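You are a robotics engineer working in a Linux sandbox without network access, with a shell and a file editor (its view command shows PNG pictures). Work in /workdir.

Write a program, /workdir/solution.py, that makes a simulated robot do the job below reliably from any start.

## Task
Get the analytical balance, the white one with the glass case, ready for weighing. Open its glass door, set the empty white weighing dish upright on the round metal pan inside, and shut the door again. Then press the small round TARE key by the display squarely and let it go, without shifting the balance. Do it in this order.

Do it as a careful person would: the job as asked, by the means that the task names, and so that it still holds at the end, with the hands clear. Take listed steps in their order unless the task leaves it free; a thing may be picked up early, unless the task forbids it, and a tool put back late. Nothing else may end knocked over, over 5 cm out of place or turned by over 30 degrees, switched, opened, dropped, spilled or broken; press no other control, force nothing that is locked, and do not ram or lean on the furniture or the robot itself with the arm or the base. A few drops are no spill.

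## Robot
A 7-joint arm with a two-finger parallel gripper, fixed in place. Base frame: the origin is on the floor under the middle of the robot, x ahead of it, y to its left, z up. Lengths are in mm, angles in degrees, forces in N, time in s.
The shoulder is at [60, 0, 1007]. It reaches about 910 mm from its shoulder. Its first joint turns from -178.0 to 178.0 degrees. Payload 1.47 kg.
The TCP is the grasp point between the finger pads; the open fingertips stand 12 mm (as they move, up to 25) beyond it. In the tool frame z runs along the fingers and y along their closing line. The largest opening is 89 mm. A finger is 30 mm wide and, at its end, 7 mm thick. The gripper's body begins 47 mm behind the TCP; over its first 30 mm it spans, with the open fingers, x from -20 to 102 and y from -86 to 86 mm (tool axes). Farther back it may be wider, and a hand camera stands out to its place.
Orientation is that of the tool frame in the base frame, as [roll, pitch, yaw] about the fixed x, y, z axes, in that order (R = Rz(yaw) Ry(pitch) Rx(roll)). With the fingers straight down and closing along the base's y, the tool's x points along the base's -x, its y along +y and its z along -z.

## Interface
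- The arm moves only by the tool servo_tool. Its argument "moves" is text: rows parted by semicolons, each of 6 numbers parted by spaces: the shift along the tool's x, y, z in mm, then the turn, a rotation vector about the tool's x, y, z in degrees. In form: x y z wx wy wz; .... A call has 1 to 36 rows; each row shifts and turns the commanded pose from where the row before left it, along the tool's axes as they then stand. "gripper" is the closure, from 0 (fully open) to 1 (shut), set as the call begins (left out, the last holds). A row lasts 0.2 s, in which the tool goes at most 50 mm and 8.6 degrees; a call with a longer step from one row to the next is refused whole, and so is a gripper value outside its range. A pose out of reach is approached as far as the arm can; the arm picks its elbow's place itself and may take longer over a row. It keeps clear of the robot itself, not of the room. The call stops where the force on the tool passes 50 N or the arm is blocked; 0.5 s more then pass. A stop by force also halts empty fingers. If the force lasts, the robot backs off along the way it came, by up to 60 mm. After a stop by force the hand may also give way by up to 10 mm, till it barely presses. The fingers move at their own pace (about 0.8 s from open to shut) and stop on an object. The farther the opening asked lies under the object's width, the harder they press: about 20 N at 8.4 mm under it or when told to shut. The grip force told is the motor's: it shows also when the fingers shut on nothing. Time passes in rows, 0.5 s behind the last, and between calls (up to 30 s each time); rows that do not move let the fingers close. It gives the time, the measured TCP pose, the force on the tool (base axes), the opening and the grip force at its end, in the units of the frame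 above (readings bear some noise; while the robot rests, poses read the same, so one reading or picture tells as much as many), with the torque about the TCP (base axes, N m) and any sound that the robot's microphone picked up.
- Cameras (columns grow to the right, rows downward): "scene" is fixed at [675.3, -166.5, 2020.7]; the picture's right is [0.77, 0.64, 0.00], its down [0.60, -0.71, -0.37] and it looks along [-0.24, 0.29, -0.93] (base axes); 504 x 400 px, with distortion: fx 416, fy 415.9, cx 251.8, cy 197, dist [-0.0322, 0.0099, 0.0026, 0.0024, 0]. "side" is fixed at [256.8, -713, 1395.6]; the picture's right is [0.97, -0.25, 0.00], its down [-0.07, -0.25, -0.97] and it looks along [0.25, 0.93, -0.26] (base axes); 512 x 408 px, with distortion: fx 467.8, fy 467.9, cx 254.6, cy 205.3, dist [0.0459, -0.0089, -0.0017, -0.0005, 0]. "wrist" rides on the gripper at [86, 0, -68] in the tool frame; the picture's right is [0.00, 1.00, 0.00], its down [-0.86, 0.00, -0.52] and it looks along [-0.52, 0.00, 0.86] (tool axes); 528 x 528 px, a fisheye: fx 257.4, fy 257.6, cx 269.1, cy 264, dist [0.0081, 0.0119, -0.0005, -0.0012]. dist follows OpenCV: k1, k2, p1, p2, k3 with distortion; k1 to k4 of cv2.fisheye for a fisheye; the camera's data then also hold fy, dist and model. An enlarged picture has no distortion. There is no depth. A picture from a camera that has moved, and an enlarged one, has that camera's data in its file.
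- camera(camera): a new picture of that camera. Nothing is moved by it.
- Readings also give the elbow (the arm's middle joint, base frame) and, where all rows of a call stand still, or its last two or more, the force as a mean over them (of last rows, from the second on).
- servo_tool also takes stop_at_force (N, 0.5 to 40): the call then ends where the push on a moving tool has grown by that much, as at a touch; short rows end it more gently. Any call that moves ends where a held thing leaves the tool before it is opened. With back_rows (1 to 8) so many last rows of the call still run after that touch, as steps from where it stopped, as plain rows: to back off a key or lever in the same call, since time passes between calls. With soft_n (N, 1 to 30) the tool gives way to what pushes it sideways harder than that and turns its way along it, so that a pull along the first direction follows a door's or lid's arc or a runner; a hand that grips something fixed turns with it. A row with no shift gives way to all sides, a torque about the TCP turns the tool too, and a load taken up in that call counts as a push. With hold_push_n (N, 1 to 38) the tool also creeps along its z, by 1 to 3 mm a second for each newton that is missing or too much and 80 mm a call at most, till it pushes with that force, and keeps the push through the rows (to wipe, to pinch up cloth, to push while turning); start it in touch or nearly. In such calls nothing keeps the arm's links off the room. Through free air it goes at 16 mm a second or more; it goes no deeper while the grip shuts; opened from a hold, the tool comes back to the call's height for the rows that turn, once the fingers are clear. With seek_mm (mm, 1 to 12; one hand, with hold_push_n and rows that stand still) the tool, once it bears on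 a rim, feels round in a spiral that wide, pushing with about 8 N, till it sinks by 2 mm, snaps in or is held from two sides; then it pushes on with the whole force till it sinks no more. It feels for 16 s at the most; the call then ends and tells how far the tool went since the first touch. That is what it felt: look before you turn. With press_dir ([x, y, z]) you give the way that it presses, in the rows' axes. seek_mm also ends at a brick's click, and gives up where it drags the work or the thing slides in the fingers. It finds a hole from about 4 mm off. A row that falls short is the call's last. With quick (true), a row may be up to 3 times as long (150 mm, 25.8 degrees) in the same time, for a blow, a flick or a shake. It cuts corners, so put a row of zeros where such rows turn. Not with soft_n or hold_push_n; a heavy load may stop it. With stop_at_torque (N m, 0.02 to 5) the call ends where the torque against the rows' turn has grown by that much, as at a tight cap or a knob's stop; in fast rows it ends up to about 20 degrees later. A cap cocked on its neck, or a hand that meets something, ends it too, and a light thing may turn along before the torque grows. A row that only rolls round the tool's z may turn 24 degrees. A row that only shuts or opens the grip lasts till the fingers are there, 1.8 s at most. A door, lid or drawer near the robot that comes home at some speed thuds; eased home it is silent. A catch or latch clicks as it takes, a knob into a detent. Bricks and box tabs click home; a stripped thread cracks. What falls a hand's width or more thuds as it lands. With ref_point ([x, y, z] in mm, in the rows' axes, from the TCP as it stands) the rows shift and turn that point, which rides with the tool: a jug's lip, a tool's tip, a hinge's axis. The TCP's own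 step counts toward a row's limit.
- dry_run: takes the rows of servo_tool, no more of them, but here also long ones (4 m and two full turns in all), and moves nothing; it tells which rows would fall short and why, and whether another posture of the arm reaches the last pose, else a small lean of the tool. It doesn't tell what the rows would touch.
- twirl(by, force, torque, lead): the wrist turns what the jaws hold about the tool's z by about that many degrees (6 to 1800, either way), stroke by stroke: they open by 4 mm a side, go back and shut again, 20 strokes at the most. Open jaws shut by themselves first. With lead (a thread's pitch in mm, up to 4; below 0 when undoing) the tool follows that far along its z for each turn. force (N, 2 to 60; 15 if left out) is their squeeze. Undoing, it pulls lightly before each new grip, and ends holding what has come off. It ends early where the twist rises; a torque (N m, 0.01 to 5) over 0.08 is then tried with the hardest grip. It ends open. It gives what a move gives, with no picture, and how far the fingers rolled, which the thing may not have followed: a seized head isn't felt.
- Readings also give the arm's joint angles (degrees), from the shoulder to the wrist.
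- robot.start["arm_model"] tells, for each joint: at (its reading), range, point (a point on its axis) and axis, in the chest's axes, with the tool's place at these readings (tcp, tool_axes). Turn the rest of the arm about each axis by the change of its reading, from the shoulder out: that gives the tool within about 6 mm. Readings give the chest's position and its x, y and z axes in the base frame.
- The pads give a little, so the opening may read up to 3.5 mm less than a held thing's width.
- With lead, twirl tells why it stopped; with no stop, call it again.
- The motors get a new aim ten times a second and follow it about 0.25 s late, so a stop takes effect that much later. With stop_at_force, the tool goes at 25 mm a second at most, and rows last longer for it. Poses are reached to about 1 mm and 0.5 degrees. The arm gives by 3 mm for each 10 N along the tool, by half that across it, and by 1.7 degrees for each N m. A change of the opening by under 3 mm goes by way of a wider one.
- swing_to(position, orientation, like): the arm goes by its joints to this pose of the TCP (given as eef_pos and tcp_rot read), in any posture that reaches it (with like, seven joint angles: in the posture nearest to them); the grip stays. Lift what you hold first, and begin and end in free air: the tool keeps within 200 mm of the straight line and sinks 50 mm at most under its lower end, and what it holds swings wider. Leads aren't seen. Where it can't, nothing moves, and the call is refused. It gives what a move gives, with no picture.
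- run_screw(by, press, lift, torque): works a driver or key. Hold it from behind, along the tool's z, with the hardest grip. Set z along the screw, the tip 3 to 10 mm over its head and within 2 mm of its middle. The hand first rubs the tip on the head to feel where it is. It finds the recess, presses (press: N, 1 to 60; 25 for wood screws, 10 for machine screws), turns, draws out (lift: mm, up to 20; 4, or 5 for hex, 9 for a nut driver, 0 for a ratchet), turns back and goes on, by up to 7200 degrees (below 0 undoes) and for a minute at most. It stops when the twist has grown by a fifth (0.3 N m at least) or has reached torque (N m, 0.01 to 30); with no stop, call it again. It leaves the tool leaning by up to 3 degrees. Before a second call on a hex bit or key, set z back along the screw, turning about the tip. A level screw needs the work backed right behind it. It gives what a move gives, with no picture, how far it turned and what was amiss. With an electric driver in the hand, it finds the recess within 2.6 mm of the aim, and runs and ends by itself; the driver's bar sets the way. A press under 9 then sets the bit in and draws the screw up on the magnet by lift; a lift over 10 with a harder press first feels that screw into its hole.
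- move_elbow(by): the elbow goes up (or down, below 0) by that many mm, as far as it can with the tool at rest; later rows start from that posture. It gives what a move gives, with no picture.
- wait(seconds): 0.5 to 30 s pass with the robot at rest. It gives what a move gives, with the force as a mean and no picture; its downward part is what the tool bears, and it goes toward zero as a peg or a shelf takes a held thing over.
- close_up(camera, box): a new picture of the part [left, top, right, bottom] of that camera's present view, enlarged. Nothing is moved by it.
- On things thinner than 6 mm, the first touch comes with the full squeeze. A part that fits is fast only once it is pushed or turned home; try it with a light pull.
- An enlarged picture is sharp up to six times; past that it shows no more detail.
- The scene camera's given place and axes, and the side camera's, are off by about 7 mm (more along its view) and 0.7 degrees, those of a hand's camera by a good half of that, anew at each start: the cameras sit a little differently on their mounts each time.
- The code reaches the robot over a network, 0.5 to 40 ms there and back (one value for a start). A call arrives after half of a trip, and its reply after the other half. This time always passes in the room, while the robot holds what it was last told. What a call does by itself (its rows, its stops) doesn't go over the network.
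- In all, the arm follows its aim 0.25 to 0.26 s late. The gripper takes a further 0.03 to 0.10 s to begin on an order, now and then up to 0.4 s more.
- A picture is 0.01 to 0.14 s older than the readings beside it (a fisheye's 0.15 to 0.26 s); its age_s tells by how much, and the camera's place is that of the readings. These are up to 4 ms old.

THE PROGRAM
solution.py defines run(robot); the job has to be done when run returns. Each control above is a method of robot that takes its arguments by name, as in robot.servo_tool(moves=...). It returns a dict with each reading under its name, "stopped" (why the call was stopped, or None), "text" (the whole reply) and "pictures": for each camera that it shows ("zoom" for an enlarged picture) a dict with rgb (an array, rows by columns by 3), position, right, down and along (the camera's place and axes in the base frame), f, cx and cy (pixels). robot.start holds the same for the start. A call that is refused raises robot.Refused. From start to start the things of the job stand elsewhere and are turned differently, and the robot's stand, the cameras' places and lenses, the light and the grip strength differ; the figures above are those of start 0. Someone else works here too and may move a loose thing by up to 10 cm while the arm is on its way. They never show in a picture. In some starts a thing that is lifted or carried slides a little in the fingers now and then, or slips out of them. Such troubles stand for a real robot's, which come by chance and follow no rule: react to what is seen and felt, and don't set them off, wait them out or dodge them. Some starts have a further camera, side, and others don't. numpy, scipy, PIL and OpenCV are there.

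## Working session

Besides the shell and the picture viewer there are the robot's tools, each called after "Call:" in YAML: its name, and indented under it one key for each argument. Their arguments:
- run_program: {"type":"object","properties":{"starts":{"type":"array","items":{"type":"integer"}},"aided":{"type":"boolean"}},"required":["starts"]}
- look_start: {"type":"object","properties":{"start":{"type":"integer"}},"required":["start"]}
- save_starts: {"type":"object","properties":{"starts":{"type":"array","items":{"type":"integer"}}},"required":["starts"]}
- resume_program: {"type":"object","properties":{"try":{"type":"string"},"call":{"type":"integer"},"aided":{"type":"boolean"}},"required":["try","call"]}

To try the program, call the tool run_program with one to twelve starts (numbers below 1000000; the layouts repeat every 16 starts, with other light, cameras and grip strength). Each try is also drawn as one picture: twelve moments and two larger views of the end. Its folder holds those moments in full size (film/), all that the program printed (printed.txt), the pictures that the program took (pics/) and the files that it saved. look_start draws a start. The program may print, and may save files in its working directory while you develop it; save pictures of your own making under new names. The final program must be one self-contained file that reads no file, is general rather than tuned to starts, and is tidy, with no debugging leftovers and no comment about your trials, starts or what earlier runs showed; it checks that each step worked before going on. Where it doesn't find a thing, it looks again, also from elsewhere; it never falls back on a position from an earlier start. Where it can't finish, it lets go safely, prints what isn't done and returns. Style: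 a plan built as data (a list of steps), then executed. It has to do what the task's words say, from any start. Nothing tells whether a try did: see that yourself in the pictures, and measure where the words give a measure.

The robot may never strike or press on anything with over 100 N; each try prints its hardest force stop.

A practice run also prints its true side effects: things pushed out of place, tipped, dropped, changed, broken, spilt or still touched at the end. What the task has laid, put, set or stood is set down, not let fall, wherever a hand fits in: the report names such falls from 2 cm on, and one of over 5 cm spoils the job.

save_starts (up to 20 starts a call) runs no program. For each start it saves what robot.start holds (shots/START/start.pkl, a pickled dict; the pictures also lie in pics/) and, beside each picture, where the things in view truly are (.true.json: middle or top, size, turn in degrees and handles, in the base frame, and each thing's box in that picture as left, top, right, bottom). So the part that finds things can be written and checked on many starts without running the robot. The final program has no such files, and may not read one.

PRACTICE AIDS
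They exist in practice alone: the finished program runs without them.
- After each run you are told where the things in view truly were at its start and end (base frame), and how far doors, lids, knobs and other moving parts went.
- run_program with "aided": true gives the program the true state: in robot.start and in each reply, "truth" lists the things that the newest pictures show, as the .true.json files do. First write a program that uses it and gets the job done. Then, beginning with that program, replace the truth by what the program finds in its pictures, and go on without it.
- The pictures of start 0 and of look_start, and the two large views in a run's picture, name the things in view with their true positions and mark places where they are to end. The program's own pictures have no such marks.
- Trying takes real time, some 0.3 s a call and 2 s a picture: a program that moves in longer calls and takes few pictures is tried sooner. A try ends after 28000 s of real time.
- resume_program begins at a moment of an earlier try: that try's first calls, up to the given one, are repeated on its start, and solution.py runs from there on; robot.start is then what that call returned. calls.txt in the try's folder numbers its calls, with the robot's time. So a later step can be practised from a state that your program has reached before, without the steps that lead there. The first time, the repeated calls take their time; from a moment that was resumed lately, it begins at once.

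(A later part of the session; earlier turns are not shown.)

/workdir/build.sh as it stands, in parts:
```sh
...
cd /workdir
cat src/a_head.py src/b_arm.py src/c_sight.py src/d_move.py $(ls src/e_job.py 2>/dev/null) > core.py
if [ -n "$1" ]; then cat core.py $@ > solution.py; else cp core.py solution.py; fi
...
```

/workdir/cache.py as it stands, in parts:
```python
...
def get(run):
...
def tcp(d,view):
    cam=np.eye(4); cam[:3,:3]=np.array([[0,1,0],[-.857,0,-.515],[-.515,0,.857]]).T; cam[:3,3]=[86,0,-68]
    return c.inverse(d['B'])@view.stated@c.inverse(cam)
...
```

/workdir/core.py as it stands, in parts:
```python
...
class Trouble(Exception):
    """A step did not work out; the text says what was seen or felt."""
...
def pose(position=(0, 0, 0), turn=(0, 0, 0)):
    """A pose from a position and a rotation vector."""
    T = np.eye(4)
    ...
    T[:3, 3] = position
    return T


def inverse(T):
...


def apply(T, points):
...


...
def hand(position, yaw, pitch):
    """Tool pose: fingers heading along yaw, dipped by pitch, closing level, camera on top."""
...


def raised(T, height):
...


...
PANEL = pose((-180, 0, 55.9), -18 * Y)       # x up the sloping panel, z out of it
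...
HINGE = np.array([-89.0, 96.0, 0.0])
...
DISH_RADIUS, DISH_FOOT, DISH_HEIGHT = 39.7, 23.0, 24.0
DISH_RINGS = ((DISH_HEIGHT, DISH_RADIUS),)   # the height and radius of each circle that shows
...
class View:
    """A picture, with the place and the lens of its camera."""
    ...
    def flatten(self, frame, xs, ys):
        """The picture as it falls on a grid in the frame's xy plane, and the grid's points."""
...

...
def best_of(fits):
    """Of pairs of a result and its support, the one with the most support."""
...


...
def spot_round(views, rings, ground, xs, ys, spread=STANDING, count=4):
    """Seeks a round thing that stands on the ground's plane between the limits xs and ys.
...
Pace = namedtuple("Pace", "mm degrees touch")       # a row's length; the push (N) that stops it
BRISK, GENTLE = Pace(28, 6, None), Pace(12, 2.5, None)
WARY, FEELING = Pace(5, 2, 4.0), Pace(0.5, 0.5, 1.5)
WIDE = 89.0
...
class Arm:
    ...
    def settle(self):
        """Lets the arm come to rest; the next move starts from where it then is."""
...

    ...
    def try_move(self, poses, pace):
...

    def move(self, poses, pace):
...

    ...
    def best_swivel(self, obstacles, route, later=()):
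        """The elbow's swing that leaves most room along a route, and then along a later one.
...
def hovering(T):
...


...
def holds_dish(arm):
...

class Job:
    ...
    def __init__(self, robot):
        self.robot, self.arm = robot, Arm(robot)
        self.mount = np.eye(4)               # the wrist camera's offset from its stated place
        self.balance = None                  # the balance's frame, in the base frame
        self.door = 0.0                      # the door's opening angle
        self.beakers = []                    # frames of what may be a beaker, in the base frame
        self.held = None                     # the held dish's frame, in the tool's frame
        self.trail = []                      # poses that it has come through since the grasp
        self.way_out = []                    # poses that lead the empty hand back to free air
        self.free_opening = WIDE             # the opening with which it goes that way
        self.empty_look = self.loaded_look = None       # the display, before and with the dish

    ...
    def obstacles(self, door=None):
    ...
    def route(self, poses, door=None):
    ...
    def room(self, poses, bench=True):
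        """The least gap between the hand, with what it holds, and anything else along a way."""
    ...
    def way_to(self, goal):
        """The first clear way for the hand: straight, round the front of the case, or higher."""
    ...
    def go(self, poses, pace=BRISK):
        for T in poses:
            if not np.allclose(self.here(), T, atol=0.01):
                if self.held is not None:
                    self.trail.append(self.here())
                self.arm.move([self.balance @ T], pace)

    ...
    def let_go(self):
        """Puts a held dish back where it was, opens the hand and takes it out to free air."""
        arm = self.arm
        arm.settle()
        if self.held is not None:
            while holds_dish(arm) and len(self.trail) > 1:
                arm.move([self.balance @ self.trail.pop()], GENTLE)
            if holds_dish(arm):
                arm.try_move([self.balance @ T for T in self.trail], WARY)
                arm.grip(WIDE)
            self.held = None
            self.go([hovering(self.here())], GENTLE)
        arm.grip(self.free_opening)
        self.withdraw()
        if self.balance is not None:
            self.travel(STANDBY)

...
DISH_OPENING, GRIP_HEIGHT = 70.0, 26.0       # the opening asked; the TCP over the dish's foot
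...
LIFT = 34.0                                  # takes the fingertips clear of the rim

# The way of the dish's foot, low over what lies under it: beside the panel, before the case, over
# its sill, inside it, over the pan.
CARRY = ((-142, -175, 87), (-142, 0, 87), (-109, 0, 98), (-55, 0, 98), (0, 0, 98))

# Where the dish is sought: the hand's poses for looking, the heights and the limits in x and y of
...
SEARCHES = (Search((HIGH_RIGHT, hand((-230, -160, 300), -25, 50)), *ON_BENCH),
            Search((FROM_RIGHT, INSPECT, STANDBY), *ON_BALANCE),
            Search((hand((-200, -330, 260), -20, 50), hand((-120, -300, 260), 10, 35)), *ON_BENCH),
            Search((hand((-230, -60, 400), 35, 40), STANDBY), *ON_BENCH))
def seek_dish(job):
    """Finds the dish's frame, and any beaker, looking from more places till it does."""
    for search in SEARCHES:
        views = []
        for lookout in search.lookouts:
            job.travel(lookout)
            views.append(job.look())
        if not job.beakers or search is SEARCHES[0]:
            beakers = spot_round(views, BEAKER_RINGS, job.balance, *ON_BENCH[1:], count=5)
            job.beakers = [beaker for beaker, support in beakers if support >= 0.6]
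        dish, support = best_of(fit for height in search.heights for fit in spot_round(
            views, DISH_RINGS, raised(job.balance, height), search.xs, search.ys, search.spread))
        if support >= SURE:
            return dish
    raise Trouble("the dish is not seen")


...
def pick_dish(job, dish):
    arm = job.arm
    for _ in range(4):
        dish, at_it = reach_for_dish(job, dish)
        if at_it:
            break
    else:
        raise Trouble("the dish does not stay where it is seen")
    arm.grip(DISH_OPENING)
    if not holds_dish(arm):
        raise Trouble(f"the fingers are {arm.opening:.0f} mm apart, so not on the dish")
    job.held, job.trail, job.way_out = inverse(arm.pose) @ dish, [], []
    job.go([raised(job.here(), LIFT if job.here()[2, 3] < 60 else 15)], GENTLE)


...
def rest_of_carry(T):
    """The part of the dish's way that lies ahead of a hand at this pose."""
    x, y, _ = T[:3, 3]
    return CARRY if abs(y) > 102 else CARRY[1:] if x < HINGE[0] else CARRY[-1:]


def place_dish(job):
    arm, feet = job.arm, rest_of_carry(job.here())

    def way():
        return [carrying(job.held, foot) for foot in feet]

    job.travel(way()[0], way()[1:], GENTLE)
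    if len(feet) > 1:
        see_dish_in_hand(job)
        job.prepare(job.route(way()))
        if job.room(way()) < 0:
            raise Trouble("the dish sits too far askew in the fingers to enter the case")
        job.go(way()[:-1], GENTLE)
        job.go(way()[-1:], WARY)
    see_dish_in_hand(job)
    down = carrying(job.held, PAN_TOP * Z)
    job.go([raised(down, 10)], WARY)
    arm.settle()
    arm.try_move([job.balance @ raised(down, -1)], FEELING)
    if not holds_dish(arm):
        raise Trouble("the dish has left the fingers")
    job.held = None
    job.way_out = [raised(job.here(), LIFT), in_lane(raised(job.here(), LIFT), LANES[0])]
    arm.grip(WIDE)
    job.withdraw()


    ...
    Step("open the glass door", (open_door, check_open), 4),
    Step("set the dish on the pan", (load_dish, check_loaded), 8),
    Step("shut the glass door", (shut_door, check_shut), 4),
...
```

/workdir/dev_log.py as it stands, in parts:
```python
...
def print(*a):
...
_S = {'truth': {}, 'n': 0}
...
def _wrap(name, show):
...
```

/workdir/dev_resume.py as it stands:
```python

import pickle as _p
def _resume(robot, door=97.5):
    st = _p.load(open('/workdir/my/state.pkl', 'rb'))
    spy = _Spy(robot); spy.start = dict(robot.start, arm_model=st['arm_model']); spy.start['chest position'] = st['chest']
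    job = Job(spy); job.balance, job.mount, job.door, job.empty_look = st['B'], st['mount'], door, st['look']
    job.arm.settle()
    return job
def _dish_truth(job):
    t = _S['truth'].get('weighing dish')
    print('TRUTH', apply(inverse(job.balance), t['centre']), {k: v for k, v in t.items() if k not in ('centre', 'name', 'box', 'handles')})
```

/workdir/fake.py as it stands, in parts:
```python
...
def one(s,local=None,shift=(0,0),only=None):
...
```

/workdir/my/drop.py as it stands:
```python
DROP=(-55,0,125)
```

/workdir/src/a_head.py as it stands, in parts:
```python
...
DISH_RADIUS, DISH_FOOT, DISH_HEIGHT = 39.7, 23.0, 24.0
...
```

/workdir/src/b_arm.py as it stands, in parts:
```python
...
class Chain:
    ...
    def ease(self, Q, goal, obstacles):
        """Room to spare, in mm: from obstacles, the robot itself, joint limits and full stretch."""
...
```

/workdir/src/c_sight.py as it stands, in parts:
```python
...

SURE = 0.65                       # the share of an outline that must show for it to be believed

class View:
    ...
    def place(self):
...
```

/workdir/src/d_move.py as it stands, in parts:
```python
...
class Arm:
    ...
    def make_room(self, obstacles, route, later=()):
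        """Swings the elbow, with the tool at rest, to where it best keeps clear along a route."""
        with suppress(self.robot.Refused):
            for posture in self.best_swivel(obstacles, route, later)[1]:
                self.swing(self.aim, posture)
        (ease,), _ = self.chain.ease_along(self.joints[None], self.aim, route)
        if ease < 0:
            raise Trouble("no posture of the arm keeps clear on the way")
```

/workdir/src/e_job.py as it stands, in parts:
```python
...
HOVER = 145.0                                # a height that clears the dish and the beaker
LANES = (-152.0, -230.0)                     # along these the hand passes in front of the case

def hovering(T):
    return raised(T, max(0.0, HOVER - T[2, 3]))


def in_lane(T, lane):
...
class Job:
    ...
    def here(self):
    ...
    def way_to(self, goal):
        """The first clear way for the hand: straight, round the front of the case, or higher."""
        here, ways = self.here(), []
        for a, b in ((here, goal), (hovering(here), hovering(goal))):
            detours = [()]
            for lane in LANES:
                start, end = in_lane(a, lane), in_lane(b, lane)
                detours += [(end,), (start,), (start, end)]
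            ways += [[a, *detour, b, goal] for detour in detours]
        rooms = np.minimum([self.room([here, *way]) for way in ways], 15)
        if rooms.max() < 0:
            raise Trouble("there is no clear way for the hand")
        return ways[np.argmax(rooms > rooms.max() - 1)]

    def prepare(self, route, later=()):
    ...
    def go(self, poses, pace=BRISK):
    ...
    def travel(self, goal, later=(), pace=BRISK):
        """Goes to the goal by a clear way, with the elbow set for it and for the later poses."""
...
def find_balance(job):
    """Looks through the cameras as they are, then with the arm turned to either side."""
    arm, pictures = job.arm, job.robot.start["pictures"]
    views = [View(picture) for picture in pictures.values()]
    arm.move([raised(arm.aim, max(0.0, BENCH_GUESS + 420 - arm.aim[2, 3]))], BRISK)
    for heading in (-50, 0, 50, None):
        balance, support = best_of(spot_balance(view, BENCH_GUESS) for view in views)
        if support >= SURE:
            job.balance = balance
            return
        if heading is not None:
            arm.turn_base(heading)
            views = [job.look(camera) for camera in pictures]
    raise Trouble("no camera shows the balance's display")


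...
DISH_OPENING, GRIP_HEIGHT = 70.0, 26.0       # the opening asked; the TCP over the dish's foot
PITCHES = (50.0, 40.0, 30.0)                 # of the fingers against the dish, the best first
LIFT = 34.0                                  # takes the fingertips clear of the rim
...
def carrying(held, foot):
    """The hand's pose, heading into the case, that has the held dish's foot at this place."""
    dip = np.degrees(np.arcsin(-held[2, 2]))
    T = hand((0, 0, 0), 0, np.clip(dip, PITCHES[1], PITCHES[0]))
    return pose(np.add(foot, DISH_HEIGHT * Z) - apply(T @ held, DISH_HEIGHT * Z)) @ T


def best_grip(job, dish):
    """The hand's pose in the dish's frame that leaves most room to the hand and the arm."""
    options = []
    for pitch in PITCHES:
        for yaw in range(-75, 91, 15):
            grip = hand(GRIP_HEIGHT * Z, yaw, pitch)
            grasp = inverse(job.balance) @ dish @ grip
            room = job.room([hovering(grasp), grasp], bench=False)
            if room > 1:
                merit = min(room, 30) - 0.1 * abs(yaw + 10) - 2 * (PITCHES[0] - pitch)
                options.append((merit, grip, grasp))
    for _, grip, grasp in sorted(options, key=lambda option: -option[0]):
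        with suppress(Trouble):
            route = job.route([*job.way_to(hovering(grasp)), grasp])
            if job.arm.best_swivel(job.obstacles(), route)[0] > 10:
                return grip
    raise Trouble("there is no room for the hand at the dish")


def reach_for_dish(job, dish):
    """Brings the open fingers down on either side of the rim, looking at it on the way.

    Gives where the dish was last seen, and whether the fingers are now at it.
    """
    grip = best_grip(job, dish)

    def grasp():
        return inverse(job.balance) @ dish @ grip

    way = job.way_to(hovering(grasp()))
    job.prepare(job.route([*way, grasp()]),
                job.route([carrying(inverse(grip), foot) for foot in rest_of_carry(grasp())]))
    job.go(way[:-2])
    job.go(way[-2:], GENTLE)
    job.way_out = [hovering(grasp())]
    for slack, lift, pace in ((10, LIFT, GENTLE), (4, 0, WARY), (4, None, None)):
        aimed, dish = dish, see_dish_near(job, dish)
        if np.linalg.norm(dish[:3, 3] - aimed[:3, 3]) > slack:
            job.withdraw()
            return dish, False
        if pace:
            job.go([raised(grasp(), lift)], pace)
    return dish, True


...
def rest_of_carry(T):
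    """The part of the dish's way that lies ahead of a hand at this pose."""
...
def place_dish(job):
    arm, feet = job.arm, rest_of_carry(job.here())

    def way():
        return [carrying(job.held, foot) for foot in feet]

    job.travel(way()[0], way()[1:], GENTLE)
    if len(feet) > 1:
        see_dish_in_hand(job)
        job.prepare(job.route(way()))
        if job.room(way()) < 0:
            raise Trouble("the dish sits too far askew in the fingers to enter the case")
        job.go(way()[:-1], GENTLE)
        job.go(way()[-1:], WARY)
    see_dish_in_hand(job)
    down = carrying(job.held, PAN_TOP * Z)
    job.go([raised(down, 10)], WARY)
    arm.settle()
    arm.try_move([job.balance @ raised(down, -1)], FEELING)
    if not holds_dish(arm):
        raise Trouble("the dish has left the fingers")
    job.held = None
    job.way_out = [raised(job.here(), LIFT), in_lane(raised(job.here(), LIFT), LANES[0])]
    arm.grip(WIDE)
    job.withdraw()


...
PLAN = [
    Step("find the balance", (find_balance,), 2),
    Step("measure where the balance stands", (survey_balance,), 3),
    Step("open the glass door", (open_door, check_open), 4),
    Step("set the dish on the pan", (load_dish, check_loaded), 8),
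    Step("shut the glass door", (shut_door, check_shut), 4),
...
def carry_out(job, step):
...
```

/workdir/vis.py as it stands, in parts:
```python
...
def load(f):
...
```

```bash
cd /workdir && cat > t_rec.py <<'EOF'
import fake,sys
from core import *
from multiprocessing import Pool
cases={'panel':PANEL@pose((30,-38,0)),'panelL':PANEL@pose((20,40,0)),'panelTop':PANEL@pose((75,0,0)),'front':pose((-44,0,74),-11*Y),'frontR':pose((-40,-25,72),(8,-15,0)),'frontL':pose((-35,35,70),(-15,-15,0)),
'back':pose((38,0,72),12*Y),'onpan20':pose((20,-12,74)),'side':pose((0,-35,74)),'sideL':pose((0,35,74))}
def f(a): return '%-9s'%a[0]+fake.one(a[1],cases[a[0]],only=4)
print('\n'.join(Pool(2).map(f,[(k,s) for k in cases for s in (3,11)])))
EOF
export OMP_NUM_THREADS=1; time python3 t_rec.py
cat > t_onbal.py <<'EOF'
import cache,glob,vis,sys,time
from core import *
np.set_printoptions(precision=1,suppress=True)
d=cache.get('runs/008_start202'); B=d['B']
for run in sys.argv[1:]:
    fs=sorted(glob.glob(run+'/pics/*_wrist.png'))[-4:]
    views=[View(vis.load(fs[k]),d['mount']) for k in (1,0,3)]
    S=SEARCHES[1]; t=time.time()
    fits=[fit for h in S.heights for fit in spot_round(views,DISH_RINGS,raised(B,h),S.xs,S.ys,S.spread)]
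    print(run,'%.1fs'%(time.time()-t),[(apply(inverse(B)@D,12*Z).round().tolist(),round(np.degrees(np.arccos(D[2,2]))),round(float(s),2)) for D,s in sorted(fits,key=lambda f:-f[1])[:8]])
EOF
python3 t_onbal.py runs/01[0456]_start202
```

```text
panel     3 load 13/6 place 14/6 yaw -15 p50 calls 87 swings 6 held-swings 0
panel    11 load 18/6 place 14/6 yaw -15 p50 calls 96 swings 15 held-swings 2
panelL    3 load 20/6 place 22/6 yaw 30 p50 calls 86 swings 5 held-swings 0
panelL   11 load 66/6 place 22/6 yaw 30 p50 calls 95 swings 14 held-swings 0
panelTop  3 load 42/6 place 28/6 yaw -15 p50 calls 85 swings 4 held-swings 0
panelTop 11 load 18/6 place 23/6 yaw -15 p50 calls 109 swings 28 held-swings 14
front     3 load 34/6 place 18/6 yaw 0 p50 calls 84 swings 4 held-swings 0
front    11 TROUBLE load_dish there is no room for the hand at the dish []
frontR    3 TROUBLE load_dish there is no room for the hand at the dish []
frontR   11 TROUBLE load_dish there is no room for the hand at the dish []
frontL    3 TROUBLE load_dish there is no room for the hand at the dish []
frontL   11 TROUBLE load_dish there is no room for the hand at the dish []
back      3 TROUBLE check_loaded no posture of the arm keeps clear on the way ['yaw 0 p30']
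back     11 load 10/6 place 19/6 yaw 0 p30 calls 96 swings 18 held-swings 4
onpan20   3 load 21/6 place 27/6 yaw -15 p40 calls 84 swings 6 held-swings 0
onpan20  11 load 21/6 place 14/6 yaw -15 p40 calls 87 swings 9 held-swings 0
side      3 TROUBLE load_dish there is no room for the hand at the dish []
side     11 TROUBLE load_dish there is no room for the hand at the dish []
sideL     3 load 26/2 place 29/6 yaw 30 p40 calls 85 swings 7 held-swings 0
sideL    11 load 25/2 place 0/6 yaw 30 p40 calls 104 swings 26 held-swings 3
runs/010_start202 8.5s [([-9.0, -4.0, 73.0], 14, 0.58), ([-8.0, -4.0, 73.0], 18, 0.52), ([-5.0, -1.0, 71.0], 7, 0.52), ([-16.0, -4.0, 85.0], 5, 0.51), ([-6.0, 1.0, 91.0], 46, 0.47), ([-7.0, -2.0, 74.0], 6, 0.44), ([-7.0, -3.0, 74.0], 6, 0.44), ([-17.0, -3.0, 87.0], 1, 0.44)]
runs/014_start202 7.3s [([-151.0, -38.0, 76.0], 17, 0.92), ([-151.0, -38.0, 76.0], 17, 0.92), ([-151.0, -38.0, 76.0], 17, 0.91), ([-151.0, -38.0, 76.0], 17, 0.91), ([-151.0, -38.0, 76.0], 17, 0.9), ([-151.0, -38.0, 76.0], 17, 0.9), ([-156.0, -37.0, 84.0], 12, 0.76), ([-9.0, -4.0, 74.0], 13, 0.6)]
runs/015_start202 7.3s [([-9.0, -4.0, 74.0], 14, 0.6), ([-7.0, -3.0, 72.0], 21, 0.56), ([-5.0, -2.0, 92.0], 42, 0.53), ([-6.0, -0.0, 94.0], 50, 0.51), ([-8.0, -4.0, 75.0], 4, 0.51), ([-9.0, -3.0, 99.0], 50, 0.49), ([-7.0, -3.0, 74.0], 5, 0.49), ([-16.0, -4.0, 85.0], 4, 0.49)]
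runs/016_start202 6.7s [([-46.0, -2.0, 85.0], 13, 0.93), ([-46.0, -2.0, 85.0], 13, 0.93), ([-46.0, -2.0, 85.0], 13, 0.93), ([-46.0, -2.0, 85.0], 13, 0.92), ([-45.0, -1.0, 85.0], 13, 0.91), ([-45.0, -1.0, 87.0], 4, 0.75), ([-43.0, -1.0, 86.0], 4, 0.72), ([4.0, -2.0, 67.0], 10, 0.6)]
real	2m29.447s
user	4m28.138s
sys	0m0.322s
```

```bash
cd /workdir && cat > t_rec2.py <<'EOF'
import fake,sys,core
from core import *
from multiprocessing import Pool
cases={'front':pose((-44,0,74),-11*Y),'frontR':pose((-40,-25,72),(8,-15,0)),'frontL':pose((-35,35,70),(-15,-15,0)),'side':pose((0,-35,74))}
def dbg(job,dish):
    out=[]
    for pitch in (60,50,40,30):
        row=[]
        for yaw in range(-40,41,10):
            grasp=inverse(job.balance)@dish@hand(GRIP_HEIGHT*Z,yaw,pitch); room=job.room([hovering(grasp),grasp],bench=False); e=''
            if room>-2:
                try: e='/%.0f'%job.arm.best_swivel(job.obstacles(),job.route([*job.way_to(hovering(grasp)),grasp]))[0]
                except Trouble: e='/x'
            row.append('%7s'%('%.0f'%room+e))
        out.append('p%d '%pitch+''.join(row))
    raise Trouble('\n'+'\n'.join(out))
fake._bg=dbg
def f(a): return '%-9s'%a[0]+fake.one(a[1],cases[a[0]],only=4)
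print('\n'.join(Pool(2).map(f,[(k,s) for k in cases for s in (3,11)])))
EOF
export OMP_NUM_THREADS=1; time python3 t_rec2.py
```

```text
front     3 TROUBLE load_dish 
p60      -2    3/2   2/22   3/43   7/52   3/50   2/45   3/32     -2
p50      -4   -1/x   -1/x   1/41   7/36   1/33   -1/x   -1/x  -0/22
p40     -14     -5     -3   0/40   7/24   0/66     -3     -5     -4
p30     -22     -7     -5   -1/x   2/47   -0/x     -5     -7     -9 []
front    11 TROUBLE load_dish 
p60      -2    3/2   2/22   3/21   7/24   3/33   2/40   3/32     -2
p50      -4   -1/x   -1/x   1/10    7/1   1/20   -1/x   -1/x  -0/22
p40     -14     -5     -3  0/-12    7/9   0/18     -3     -5     -4
p30     -22     -7     -5   -1/x   2/-8   -0/x     -5     -7     -9 []
frontR    3 TROUBLE load_dish 
p60      -7     -3     -2     -8    -12    -15    -15    -14    -21
p50      -9     -4   1/33     -7    -12    -15    -16    -16    -19
p40     -10     -6   1/22     -5    -11    -15    -17    -17    -24
p30     -12     -7     -4     -6    -10    -15    -17    -17    -27 []
frontR   11 TROUBLE load_dish 
p60      -7     -3     -2     -8    -12    -15    -15    -14    -21
p50      -9     -4    1/6     -7    -12    -15    -16    -16    -19
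p40     -10     -6   1/22     -5    -11    -15    -17    -17    -24
p30     -12     -7     -4     -6    -10    -15    -17    -17    -27 []
frontL    3 TROUBLE load_dish 
p60     -30    -42    -40    -30    -21    -12    -17    -20    -23
p50     -30    -38    -40    -28    -16    -14    -13    -11    -14
p40     -33    -36    -39    -25    -11    -16    -12     -6     -9
p30     -35    -35    -37    -21    -14    -17    -14    -10    -10 []
frontL   11 TROUBLE load_dish 
p60     -30    -42    -40    -30    -21    -12    -17    -20    -23
p50     -30    -38    -40    -28    -16    -14    -13    -11    -14
p40     -33    -36    -39    -25    -11    -16    -12     -6     -9
p30     -35    -35    -37    -21    -14    -17    -14    -10    -10 []
side      3 TROUBLE load_dish 
p60   7/-37     -5    -14    -12    -16    -17    -17    -22    -33
p50   6/-14   -1/x    -12    -11    -16    -16    -19    -33    -46
p40   6/-30   3/-0    -10    -10    -16    -16    -24    -36    -36
p30   4/-43  3/-10     -8    -10    -16    -15    -27    -36    -29 []
side     11 TROUBLE load_dish 
p60   7/-38     -5    -14    -12    -16    -17    -17    -22    -33
p50   6/-14   -1/x    -12    -11    -16    -16    -19    -33    -46
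p40   6/-30   3/-0    -10    -10    -16    -16    -24    -36    -36
p30   4/-43  3/-10     -8    -10    -16    -15    -27    -36    -29 []
real	1m15.966s
user	2m21.386s
sys	0m0.339s
```

```bash
cd /workdir && cat > ed.py <<'EOF'
def edit(p,*pairs):
    s=open(p).read()
    for a,b in pairs:
        assert s.count(a)==1,(p,s.count(a),a)
        s=s.replace(a,b)
    open(p,'w').write(s)
EOF
python3 - <<'EOF'
from ed import edit
edit('src/e_job.py',
 ("PITCHES = (50.0, 40.0, 30.0)                 # of the fingers against the dish, the best first","BEST_DIP, LEAST_DIP = 50.0, 40.0             # of the fingers, as they carry it into the case"),
 ("np.clip(dip, PITCHES[1], PITCHES[0])","np.clip(dip, LEAST_DIP, BEST_DIP)"),
 ('''    for pitch in PITCHES:
        for yaw in range(-75, 91, 15):
            grip = hand(GRIP_HEIGHT * Z, yaw, pitch)
            grasp = inverse(job.balance) @ dish @ grip
            room = job.room([hovering(grasp), grasp], bench=False)
            if room > 1:
                merit = min(room, 30) - 0.1 * abs(yaw + 10) - 2 * (PITCHES[0] - pitch)
                options.append((merit, grip, grasp))
''','''    for yaw, dip in product(range(-70, 91, 10), range(30, 61, 10)):
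        grip = hand(GRIP_HEIGHT * Z, yaw, dip)
        grasp = inverse(job.balance) @ dish @ grip
        room = job.room([hovering(grasp), grasp], bench=False)
        if room > 0:
            merit = min(room, 30) - 0.1 * abs(yaw + 10) - abs(dip - BEST_DIP) * min(room, 20) / 10
            options.append((merit, grip, grasp))
'''),
 ('''        if support >= SURE:
            return dish
    raise Trouble("the dish is not seen")''','''        if support >= CERTAIN:
            return dish
    raise Trouble("the dish is not seen")'''))
edit('src/c_sight.py',("SURE = 0.65                       # the share of an outline that must show for it to be believed",
 "SURE, CERTAIN = 0.65, 0.75        # shares of an outline that must show for it to be believed"))
EOF
cat > dev_slip.py <<'EOF'
def run(robot):
    global place_dish
    job = _resume(robot); arm = job.arm; real = place_dish; drops = list(DROPS)
    def place_dish(job):
        if not drops: return real(job)
        foot = drops.pop(0); feet = rest_of_carry(job.here())
        job.travel(carrying(job.held, feet[0]), (), GENTLE)
        if foot[0] > -125:
            ps = [carrying(job.held, f) for f in feet if f[0] <= foot[0]] + [carrying(job.held, foot)]
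        else: ps = [carrying(job.held, foot)]
        job.prepare(job.route(ps)); job.go(ps, GENTLE); arm.grip(WIDE); arm.settle()
        raise Trouble('dropped on purpose at %s' % (foot,))
    print(carry_out(job, PLAN[3])); _dish_truth(job)
EOF
cat > slip.sh <<'EOF'
cd /workdir; echo "DROPS=[$1]" > my/drop.py; ./build.sh dev_log.py dev_resume.py my/drop.py dev_slip.py
EOF
chmod +x slip.sh; grep -n "door" runs/008_start761/log.txt | head -3; ./slip.sh "(-142,-40,87),(-52,0,98),(35,0,98)"
```

```text
3:   #20 door 0.3 support 0.80 true 0.0
6:   #61 door 96.8 support 0.85 true 97.2
7:Done: open the glass door.
```

Call:
resume_program:
  try: "008_start761"
  call: 61
  aided: true

```text
start 761: the program ran to its end; ended at 504 s after 250 calls; force stops 0; side effects: weigh dish was dropped, not set down; picture: runs/020_start761/film.png
truly, at the start (base frame, mm): analytical balance door middle [520.0, 233.0, 1118.0], turned to 0.0 degrees (shut 0.0, open 100.0); weighing dish middle [690.0, 18.0, 912.0], turned -24.0 degrees; analytical balance pan top [580.0, 297.0, 974.0], turned 45.0 degrees; analytical balance tare key middle [488.0, 134.0, 956.0], slid to -0.0 (shut 0.0, open 2.0)
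truly, at the end (base frame, mm): analytical balance door middle [372.0, 240.0, 1118.0], turned to 97.0 degrees (shut 0.0, open 100.0); weighing dish middle [348.0, 15.0, 12.0], turned 112.0 degrees; analytical balance pan top [580.0, 297.0, 974.0], turned 45.0 degrees; analytical balance tare key middle [488.0, 134.0, 956.0], slid to -0.0 (shut 0.0, open 2.0); analytical balance middle [557.0, 274.0, 1092.0], turned 45.0 degrees; analytical balance weighing pan middle [580.0, 297.0, 970.0], slid to -0.0 (shut 0.0, open 1.0)
truly, parts that move: analytical balance door turns from 0 (shut) to 100 (open) degrees: 0 at the start, 0 to 97 on the way, 97 at the end; analytical balance tare key slides from 0 (shut) to 2 (open) mm: -0 at the start, -0 to -0 on the way, -0 at the end; analytical balance weighing pan slides from 0 (shut) to 1 (open) mm: -0 at the start, -0 to -0 on the way, -0 at the end; archive drawer slides from 0 (shut) to 380 (open) mm: 0 at the start, 0 to 0 on the way, 0 at the end; storage drawer slides from 0 (shut) to 380 (open) mm: 0 at the start, 0 to 0 on the way, 0 at the end
Could not set the dish on the pan: dropped on purpose at (-142, -40, 87).
Could not set the dish on the pan: the dish is not seen.
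Could not set the dish on the pan: the dish is not seen.
Could not set the dish on the pan: the dish is not seen.
Could not set the dish on the pan: the dish is not seen.
Could not set the dish on the pan: the dish is not seen.
Could not set the dish on the pan: the dish is not seen.
Could not set the dish on the pan: the dish is not seen.
False
TRUTH [-363.7  -34.1 -888.7] {'size': [80.0, 76.0, 24.0], 'yaw': 112.0, 'tilt': 0, 'foot_top_z': [0.0, 24.0]}
```

```bash
cd /workdir && r=$(ls -d runs/* | tail -1); grep -v -e beaker $r/log.txt | awk '/ dish \[/{if(match($0,/s0\.[0-6]/)) next} {print}' | uniq -f 2 | cut -c1-170
```

```text
   #8 dish [-119.7 -275.2    0.6] t1 s0.98 err 1.8 next ['0.59']
   grip yaw -10 pitch 50
   #13 fit [-119.7 -274.9    0.3] t1 s0.96 err 1.4
   #16 fit [-119.6 -275.2   -0.1] t0 s0.89 err 1.3
   #19 fit [-119.7 -275.    -0.4] t1 s0.93 err 1.0
   #25 wait t138 at [-143.4  -41.9  114.2] F [-0.1 -0.3 -0.1] open 89.0 ['heard: thud, thud']
Could not set the dish on the pan: dropped on purpose at (-142, -40, 87).
   #36 dish [  78.1 -481.6   -0. ] t1 s0.72 err 1098.5 next ['0.41']
Could not set the dish on the pan: the dish is not seen.
   #161 dish [  78.4 -481.6   -0.2] t1 s0.72 err 1098.6 next ['0.45']
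Could not set the dish on the pan: the dish is not seen.
   #225 dish [  78.2 -481.3   -0. ] t0 s0.71 err 1098.5 next ['0.47']
Could not set the dish on the pan: the dish is not seen.
False
TRUTH [-363.7  -34.1 -888.7] {'size': [80.0, 76.0, 24.0], 'yaw': 112.0, 'tilt': 0, 'foot_top_z': [0.0, 24.0]}
```

```bash
cd /workdir && python3 - <<'EOF'
from ed import edit
edit('src/e_job.py',
 ("        self.trail = []                      # poses that it has come through since the grasp\n",
  "        self.parking = None                  # the pose in which it was taken from the bench\n"),
 ('''                if self.held is not None:
                    self.trail.append(self.here())
''',''),
 ('''        """Puts a held dish back where it was, opens the hand and takes it out to free air."""''','''        """Puts a held dish back on the bench, opens the hand and takes it out to free air."""'''),
 ('''            while holds_dish(arm) and len(self.trail) > 1:
                arm.move([self.balance @ self.trail.pop()], GENTLE)
            if holds_dish(arm):
                arm.try_move([self.balance @ T for T in self.trail], WARY)
                arm.grip(WIDE)
''','''            if holds_dish(arm):
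                self.travel(raised(self.parking, LIFT), pace=GENTLE)
                arm.try_move([self.balance @ self.parking], WARY)
                arm.grip(WIDE)
'''),
 ('''# The way of the dish's foot, low over what lies under it: beside the panel, before the case, over
# its sill, inside it, over the pan.
CARRY = ((-142, -175, 87), (-142, 0, 87), (-109, 0, 98), (-55, 0, 98), (0, 0, 98))
''','''# The way of the dish's foot, low over what lies under it: from beside the panel, across that and
# the sill, to over the pan.
CARRY = ((-142, -175, 90), (-142, -45, 90), (-109, -5, 100), (-60, 0, 100), (0, 0, 98))
'''),
 ('''        dish, support = best_of(fit for height in search.heights for fit in spot_round(
            views, DISH_RINGS, raised(job.balance, height), search.xs, search.ys, search.spread))
        if support >= CERTAIN:
            return dish
''','''        fits = [fit for height in search.heights for fit in spot_round(
            views, DISH_RINGS, raised(job.balance, height), search.xs, search.ys, search.spread)]
        fits = [fit for fit in fits if fit[1] >= CERTAIN and is_pale(views, fit[0])]
        if fits:
            return best_of(fits)[0]
'''),
 ('''    job.held, job.trail, job.way_out = inverse(arm.pose) @ dish, [], []
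    job.go([raised(job.here(), LIFT if job.here()[2, 3] < 60 else 15)], GENTLE)
''','''    job.held, job.way_out = inverse(arm.pose) @ dish, []
    on_bench = job.here()[2, 3] < 2 * GRIP_HEIGHT
    if on_bench or job.parking is None:
        job.parking = job.here()
    job.go([raised(job.here(), LIFT if on_bench else LIFT / 2)], GENTLE)
'''),
 ("CARRY[1:] if x < HINGE[0]","CARRY[2:] if x < HINGE[0]"),
 ('''        job.go(way()[:-1], GENTLE)
''','''        arm.move([job.balance @ T for T in way()[:-1]], SMOOTH)
'''),
 ('(load_dish, check_loaded), 8','(load_dish, check_loaded), 6'))
edit('src/d_move.py',("BRISK, GENTLE = Pace(28, 6, None), Pace(12, 2.5, None)","BRISK, SMOOTH, GENTLE = Pace(28, 6, None), Pace(18, 4, None), Pace(12, 2.5, None)"))
s=open('src/c_sight.py').read()
s=s.rstrip('\n')+'''


def is_pale(views, dish):
    """Whether the inside of what seems a dish is light enough to be the white one."""
    span = np.arange(-18, 19, 3.0)
    insides = [view.flatten(dish @ pose(DISH_HEIGHT / 2 * Z), span, span)[0] for view in views]
    return np.nanmedian(insides) > 110

'''
open('src/c_sight.py','w').write(s+'\n')
EOF
cat >> dev_log.py <<'EOF'
_wrap('is_pale', lambda out, views, dish: out or print('   not pale', apply(inverse(_S['job'].balance), dish[:3, 3])))
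EOF
./build.sh; cat > t_pale.py <<'EOF'
import cache,glob,vis
from core import *
for run in sorted(glob.glob('runs/00[678]*')):
    d=cache.get(run); dish=pose([*d['T']['weighing dish']['centre'][:2],900]); span=np.arange(-18,19,3.)
    vs=[View(vis.load(f),d['mount']) for f in d['fs'][5:16]]
    vs=[v for v in vs if min(np.linalg.norm(cache.tcp(d,v)[:3,3]-T[:3,3]) for T in SEARCHES[0].lookouts)<10][:2]
    print(d['s'],int(np.nanmedian([v.flatten(dish@pose(12*Z),span,span)[0] for v in vs])),end='; ')
d=cache.get('runs/008_start761')
for f in sorted(glob.glob('runs/020_start761/pics/*wrist.png'))[13:26]:
    print(np.nanmedian(View(vis.load(f),d['mount']).flatten(d['B']@pose((78,-481,12)),span,span)[0]).round(),end=' ')
EOF
python3 t_pale.py 2>/dev/null; ./slip.sh "(-52,0,98),(35,0,98),(-70,0,100)"
```

```text
2 206; 5 205; 0 228; 1 200; 11 202; 12 208; 13 206; 14 203; 3 183; 4 193; 6 191; 7 200; 8 194; 9 190; 202 198; 207 183; 210 210; 214 214; 216 189; 323 180; 437 218; 548 187; 655 199; 761 189; 876 198; 989 212; 108.0 112.0 83.0 92.0 97.0 134.0 108.0 52.0 56.0 101.0 118.0 81.0 98.0 
```

Call:
resume_program:
  try: "008_start761"
  call: 61
  aided: true

```text
start 761: the program ran to its end; ended at 209 s after 75 calls; force stops 0; side effects: weigh dish tipped; fine balance is still touched; picture: runs/021_start761/film.png
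truly, at the start (base frame, mm): analytical balance door middle [520.0, 233.0, 1118.0], turned to 0.0 degrees (shut 0.0, open 100.0); weighing dish middle [690.0, 18.0, 912.0], turned -24.0 degrees; analytical balance pan top [580.0, 297.0, 974.0], turned 45.0 degrees; analytical balance tare key middle [488.0, 134.0, 956.0], slid to -0.0 (shut 0.0, open 2.0)
truly, at the end (base frame, mm): analytical balance door middle [372.0, 240.0, 1118.0], turned to 97.0 degrees (shut 0.0, open 100.0); weighing dish middle [609.0, 334.0, 986.0], turned -16.0 degrees; analytical balance pan top [580.0, 297.0, 974.0], turned 45.0 degrees; analytical balance tare key middle [488.0, 134.0, 956.0], slid to -0.0 (shut 0.0, open 2.0); analytical balance middle [557.0, 274.0, 1092.0], turned 45.0 degrees; analytical balance weighing pan middle [580.0, 297.0, 970.0], slid to 0.0 (shut 0.0, open 1.0); archive drawer middle [446.0, 354.0, 747.0], slid to 0.0 (shut 0.0, open 380.0); plastic beaker middle [868.0, 48.0, 956.0], turned 145.0 degrees
truly, parts that move: analytical balance door turns from 0 (shut) to 100 (open) degrees: 0 at the start, 0 to 97 on the way, 97 at the end; analytical balance tare key slides from 0 (shut) to 2 (open) mm: -0 at the start, -0 to -0 on the way, -0 at the end; analytical balance weighing pan slides from 0 (shut) to 1 (open) mm: -0 at the start, -0 to 0.1 on the way, 0 at the end; storage drawer slides from 0 (shut) to 380 (open) mm: 0 at the start, 0 to 0 on the way, 0 at the end; archive drawer slides from 0 (shut) to 380 (open) mm: 0 at the start, 0 to 0 on the way, 0 at the end
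Could not set the dish on the pan: dropped on purpose at (-52, 0, 98).
Could not set the dish on the pan: dropped on purpose at (35, 0, 98).
Could not back away: a move was cut short: the arm leant on something.
Could not back away: no posture of the arm keeps clear on the way.
Could not back away: no posture of the arm keeps clear on the way.
False
TRUTH [46.4  6.7 85.3] {'size': [80.0, 76.0, 24.0], 'yaw': -16.0, 'tilt': 39, 'foot_top_z': [945.0, 1028.0]}
```

```bash
cd /workdir && cat > last.sh <<'EOF'
r=${1:-$(ls -d /workdir/runs/* | tail -1)}; grep -v -e beaker $r/log.txt | awk '/ dish \[/{if(match($0,/s0\.[0-6]/) || $1==p) next; p=$1} {print}' | cut -c1-170
EOF
chmod +x last.sh; ./last.sh
```

```text
   #8 dish [-119.6 -275.1    0.7] t0 s0.97 err 1.8 next ['0.66']
   grip yaw -10 pitch 50
   #13 fit [-119.7 -274.8    0.2] t0 s0.96 err 1.2
   #16 fit [-119.7 -275.    -0.4] t0 s0.87 err 1.0
   #19 fit [-119.7 -275.2   -0. ] t0 s0.97 err 1.4
Could not set the dish on the pan: dropped on purpose at (-52, 0, 98).
   #49 dish [-47.8   2.7  72.6] t8 s0.94 err 1.2 T8 next ['0.51']
   grip yaw 0 pitch 50
   #54 fit [-48.1   3.2  72.7] t7 s0.93 err 0.8 T8
   #57 fit [-48.4   3.1  72.7] t7 s0.92 err 0.8 T8
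   #60 fit [-47.7   3.1  72.4] t7 s0.93 err 1.0 T8
   #62 ease 19 after 0 swings [102. -27. -77. 136. -37.   7.   5.]
   #65 ease 5 after 0 swings [124. -24. -93. 121. -31.  21.   3.]
Could not set the dish on the pan: dropped on purpose at (35, 0, 98).
   #70 servo_tool t203 at [ 33.3   0.3 139. ] F [-0.6  0.1  1.1] open 88.7 ['the wrist leant on something, up to 14 N']
   #71 wait t204 at [ 33.4   0.4 139. ] F [ 0.3 -0.  -0.1] open 88.7 ['the wrist leant on something, up to 14 N']
Could not back away: a move was cut short: the arm leant on something.
   #72 wait t205 at [ 33.4   0.4 139. ] F [-0.1  0.1 -0.2] open 88.7 ['the wrist leant on something, up to 14 N']
   #73 servo_tool t206 at [ 33.4   0.5 139. ] F [ 0.5  0.1 -0.1] open 88.7 ['the wrist leant on something, up to 14 N']
Could not back away: no posture of the arm keeps clear on the way.
   #74 wait t208 at [ 33.4   0.5 139. ] F [-0.2 -0.1  0.1] open 88.7 ['the wrist leant on something, up to 14 N']
   #75 servo_tool t209 at [ 33.4   0.5 139. ] F [-0.   0.2 -0.1] open 88.7 ['the wrist leant on something, up to 14 N']
Could not back away: no posture of the arm keeps clear on the way.
False
TRUTH [46.4  6.7 85.3] {'size': [80.0, 76.0, 24.0], 'yaw': -16.0, 'tilt': 39, 'foot_top_z': [945.0, 1028.0]}
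```

```bash
cd /workdir && python3 - <<'EOF'
from ed import edit
edit('src/e_job.py',
 ('''def hovering(T):
    return raised(T, max(0.0, HOVER - T[2, 3]))
''','''def backed(T, rise):
    """The pose drawn back along the fingers till it is this much higher."""
    return T @ pose(rise / T[2, 2] * Z)


def hovering(T):
    return backed(T, max(0.0, HOVER - T[2, 3]))
'''),
 ("        if rooms.max() < 0:\n","        if rooms.max() < min(0, self.room([here, here]) - 1):\n"),
 ("job.go([raised(grasp(), lift)], pace)","job.go([backed(grasp(), lift)], pace)"),
 ("    job.way_out = [raised(job.here(), LIFT), in_lane(raised(job.here(), LIFT), LANES[0])]\n","    job.way_out = [backed(job.here(), LIFT), in_lane(raised(job.here(), LIFT), LANES[0])]\n"),
 ('''    """The hand's pose, heading into the case, that has the held dish's foot at this place."""
    dip = np.degrees(np.arcsin(-held[2, 2]))
    T = hand((0, 0, 0), 0, np.clip(dip, LEAST_DIP, BEST_DIP))
    return pose(np.add(foot, DISH_HEIGHT * Z) - apply(T @ held, DISH_HEIGHT * Z)) @ T
''','''    """The hand's pose, heading into the case, that has the held dish's foot just on this place."""
    dip = np.degrees(np.arcsin(-held[2, 2]))
    T = hand((0, 0, 0), 0, np.clip(dip, LEAST_DIP, BEST_DIP))
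    dish = T @ held
    return pose(foot - dish[:3, 3] + DISH_FOOT * np.linalg.norm(dish[:2, 2]) * Z) @ T
'''),
 ('''range(30, 61, 10)):
        grip = hand(GRIP_HEIGHT * Z, yaw, dip)
        grasp = inverse(job.balance) @ dish @ grip
''','''range(0, 71, 10)):
        grip = hand(GRIP_HEIGHT * Z, yaw, dip)
        grasp = inverse(job.balance) @ dish @ grip
        if not 28 < np.degrees(np.arcsin(-grasp[2, 2])) < 62:
            continue
'''))
edit('src/d_move.py',
 ('''        if ease < 0:
''','''        if ease < min(0, self.chain.ease(self.joints[None], self.aim, obstacles)[0] - 1):
'''))
edit('src/c_sight.py',("> 110\n","> 130\n"))
EOF
./slip.sh "(33,0,98)"
```

```text
(no output)
```

Call:
resume_program:
  try: "008_start761"
  call: 61
  aided: true

```text
start 761: the program ran to its end; ended at 323 s after 142 calls; force stops 0; side effects: none; picture: runs/022_start761/film.png
truly, at the start (base frame, mm): analytical balance door middle [520.0, 233.0, 1118.0], turned to 0.0 degrees (shut 0.0, open 100.0); weighing dish middle [690.0, 18.0, 912.0], turned -24.0 degrees; analytical balance pan top [580.0, 297.0, 974.0], turned 45.0 degrees; analytical balance tare key middle [488.0, 134.0, 956.0], slid to -0.0 (shut 0.0, open 2.0)
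truly, at the end (base frame, mm): analytical balance door middle [372.0, 240.0, 1118.0], turned to 97.0 degrees (shut 0.0, open 100.0); weighing dish middle [605.0, 318.0, 986.0], turned -15.0 degrees; analytical balance pan top [580.0, 297.0, 974.0], turned 45.0 degrees; analytical balance tare key middle [488.0, 134.0, 956.0], slid to -0.0 (shut 0.0, open 2.0); analytical balance middle [557.0, 274.0, 1092.0], turned 45.0 degrees; analytical balance weighing pan middle [580.0, 297.0, 970.0], slid to 0.0 (shut 0.0, open 1.0)
truly, parts that move: analytical balance door turns from 0 (shut) to 100 (open) degrees: 0 at the start, 0 to 97 on the way, 97 at the end; analytical balance tare key slides from 0 (shut) to 2 (open) mm: -0 at the start, -0 to -0 on the way, -0 at the end; analytical balance weighing pan slides from 0 (shut) to 1 (open) mm: -0 at the start, -0 to -0 on the way, 0 at the end; storage drawer slides from 0 (shut) to 380 (open) mm: 0 at the start, 0 to 0 on the way, 0 at the end; archive drawer slides from 0 (shut) to 380 (open) mm: 0 at the start, 0 to 0 on the way, 0 at the end
Could not set the dish on the pan: dropped on purpose at (33, 0, 98).
Could not set the dish on the pan: there is no room for the hand at the dish.
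Could not set the dish on the pan: there is no room for the hand at the dish.
Could not set the dish on the pan: there is no room for the hand at the dish.
Could not set the dish on the pan: there is no room for the hand at the dish.
Could not set the dish on the pan: a move was cut short: stopped in row 9: the force on the tool changed by as much as was asked; the commanded pose now lies on the row's line, as far along as the tool got.
False
TRUTH [32.3 -1.8 85.3] {'size': [80.0, 76.0, 24.0], 'yaw': -15.0, 'tilt': 0, 'foot_top_z': [974.0, 998.0]}
```

```bash
cd /workdir && ./last.sh
```

```text
   #8 dish [-119.7 -275.2    0.8] t0 s0.98 err 1.8 next ['0.66']
   grip yaw -10 pitch 50
   #13 fit [-120.4 -275.4    1.2] t0 s1.00 err 2.4
   #16 fit [-120.1 -275.2    0.7] t0 s0.92 err 1.9
   #19 fit [-119.7 -275.1    0.1] t0 s0.97 err 1.4
   #22 ease 5 after 0 swings [ 92. -44. -81. 125. -32.  32. -22.]
Could not set the dish on the pan: dropped on purpose at (33, 0, 98).
   #32 ease 10 after 0 swings [129. -20. -97. 117. -19.  22.  -5.]
   #41 dish [  78.3 -481.4   -0.1] t1 s0.70 err 487.4 next ['0.45']
   #50 dish [33.5 -3.1 72.3] t1 s0.93 err 2.0 next ['0.60']
Could not set the dish on the pan: there is no room for the hand at the dish.
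   #69 dish [34.5 -2.8 71.4] t2 s0.93 err 2.9 next ['0.44']
Could not set the dish on the pan: there is no room for the hand at the dish.
   #79 dish [  78.2 -481.6   -0.1] t0 s0.72 err 487.6 next ['0.56']
   #88 dish [34.2 -2.8 71.3] t2 s0.93 err 2.8 next ['0.60']
Could not set the dish on the pan: there is no room for the hand at the dish.
   #107 dish [33.5 -3.1 72.1] t2 s0.92 err 2.2 next ['0.48']
Could not set the dish on the pan: there is no room for the hand at the dish.
   #117 dish [  78.4 -481.7   -0.1] t1 s0.73 err 487.8 next ['0.46']
   #126 dish [33.8 -3.1 72. ] t2 s0.94 err 2.3 next ['0.49']
   grip yaw 0 pitch 50
   #132 fit [33.3 -2.9 72.3] t2 s0.89 err 1.8
   #135 fit [32.9 -3.2 73.4] t2 s0.95 err 1.5
   #136 servo_tool t313 at [ 31.7  -4.6 102.8] F [ 0.1  1.3 -0.7] open 88.8 ['stopped in row 9 (force)']
Could not set the dish on the pan: a move was cut short: stopped in row 9: the force on the tool changed by as much as was asked; the commanded pose now lies on the row's
False
TRUTH [32.3 -1.8 85.3] {'size': [80.0, 76.0, 24.0], 'yaw': -15.0, 'tilt': 0, 'foot_top_z': [974.0, 998.0]}
```

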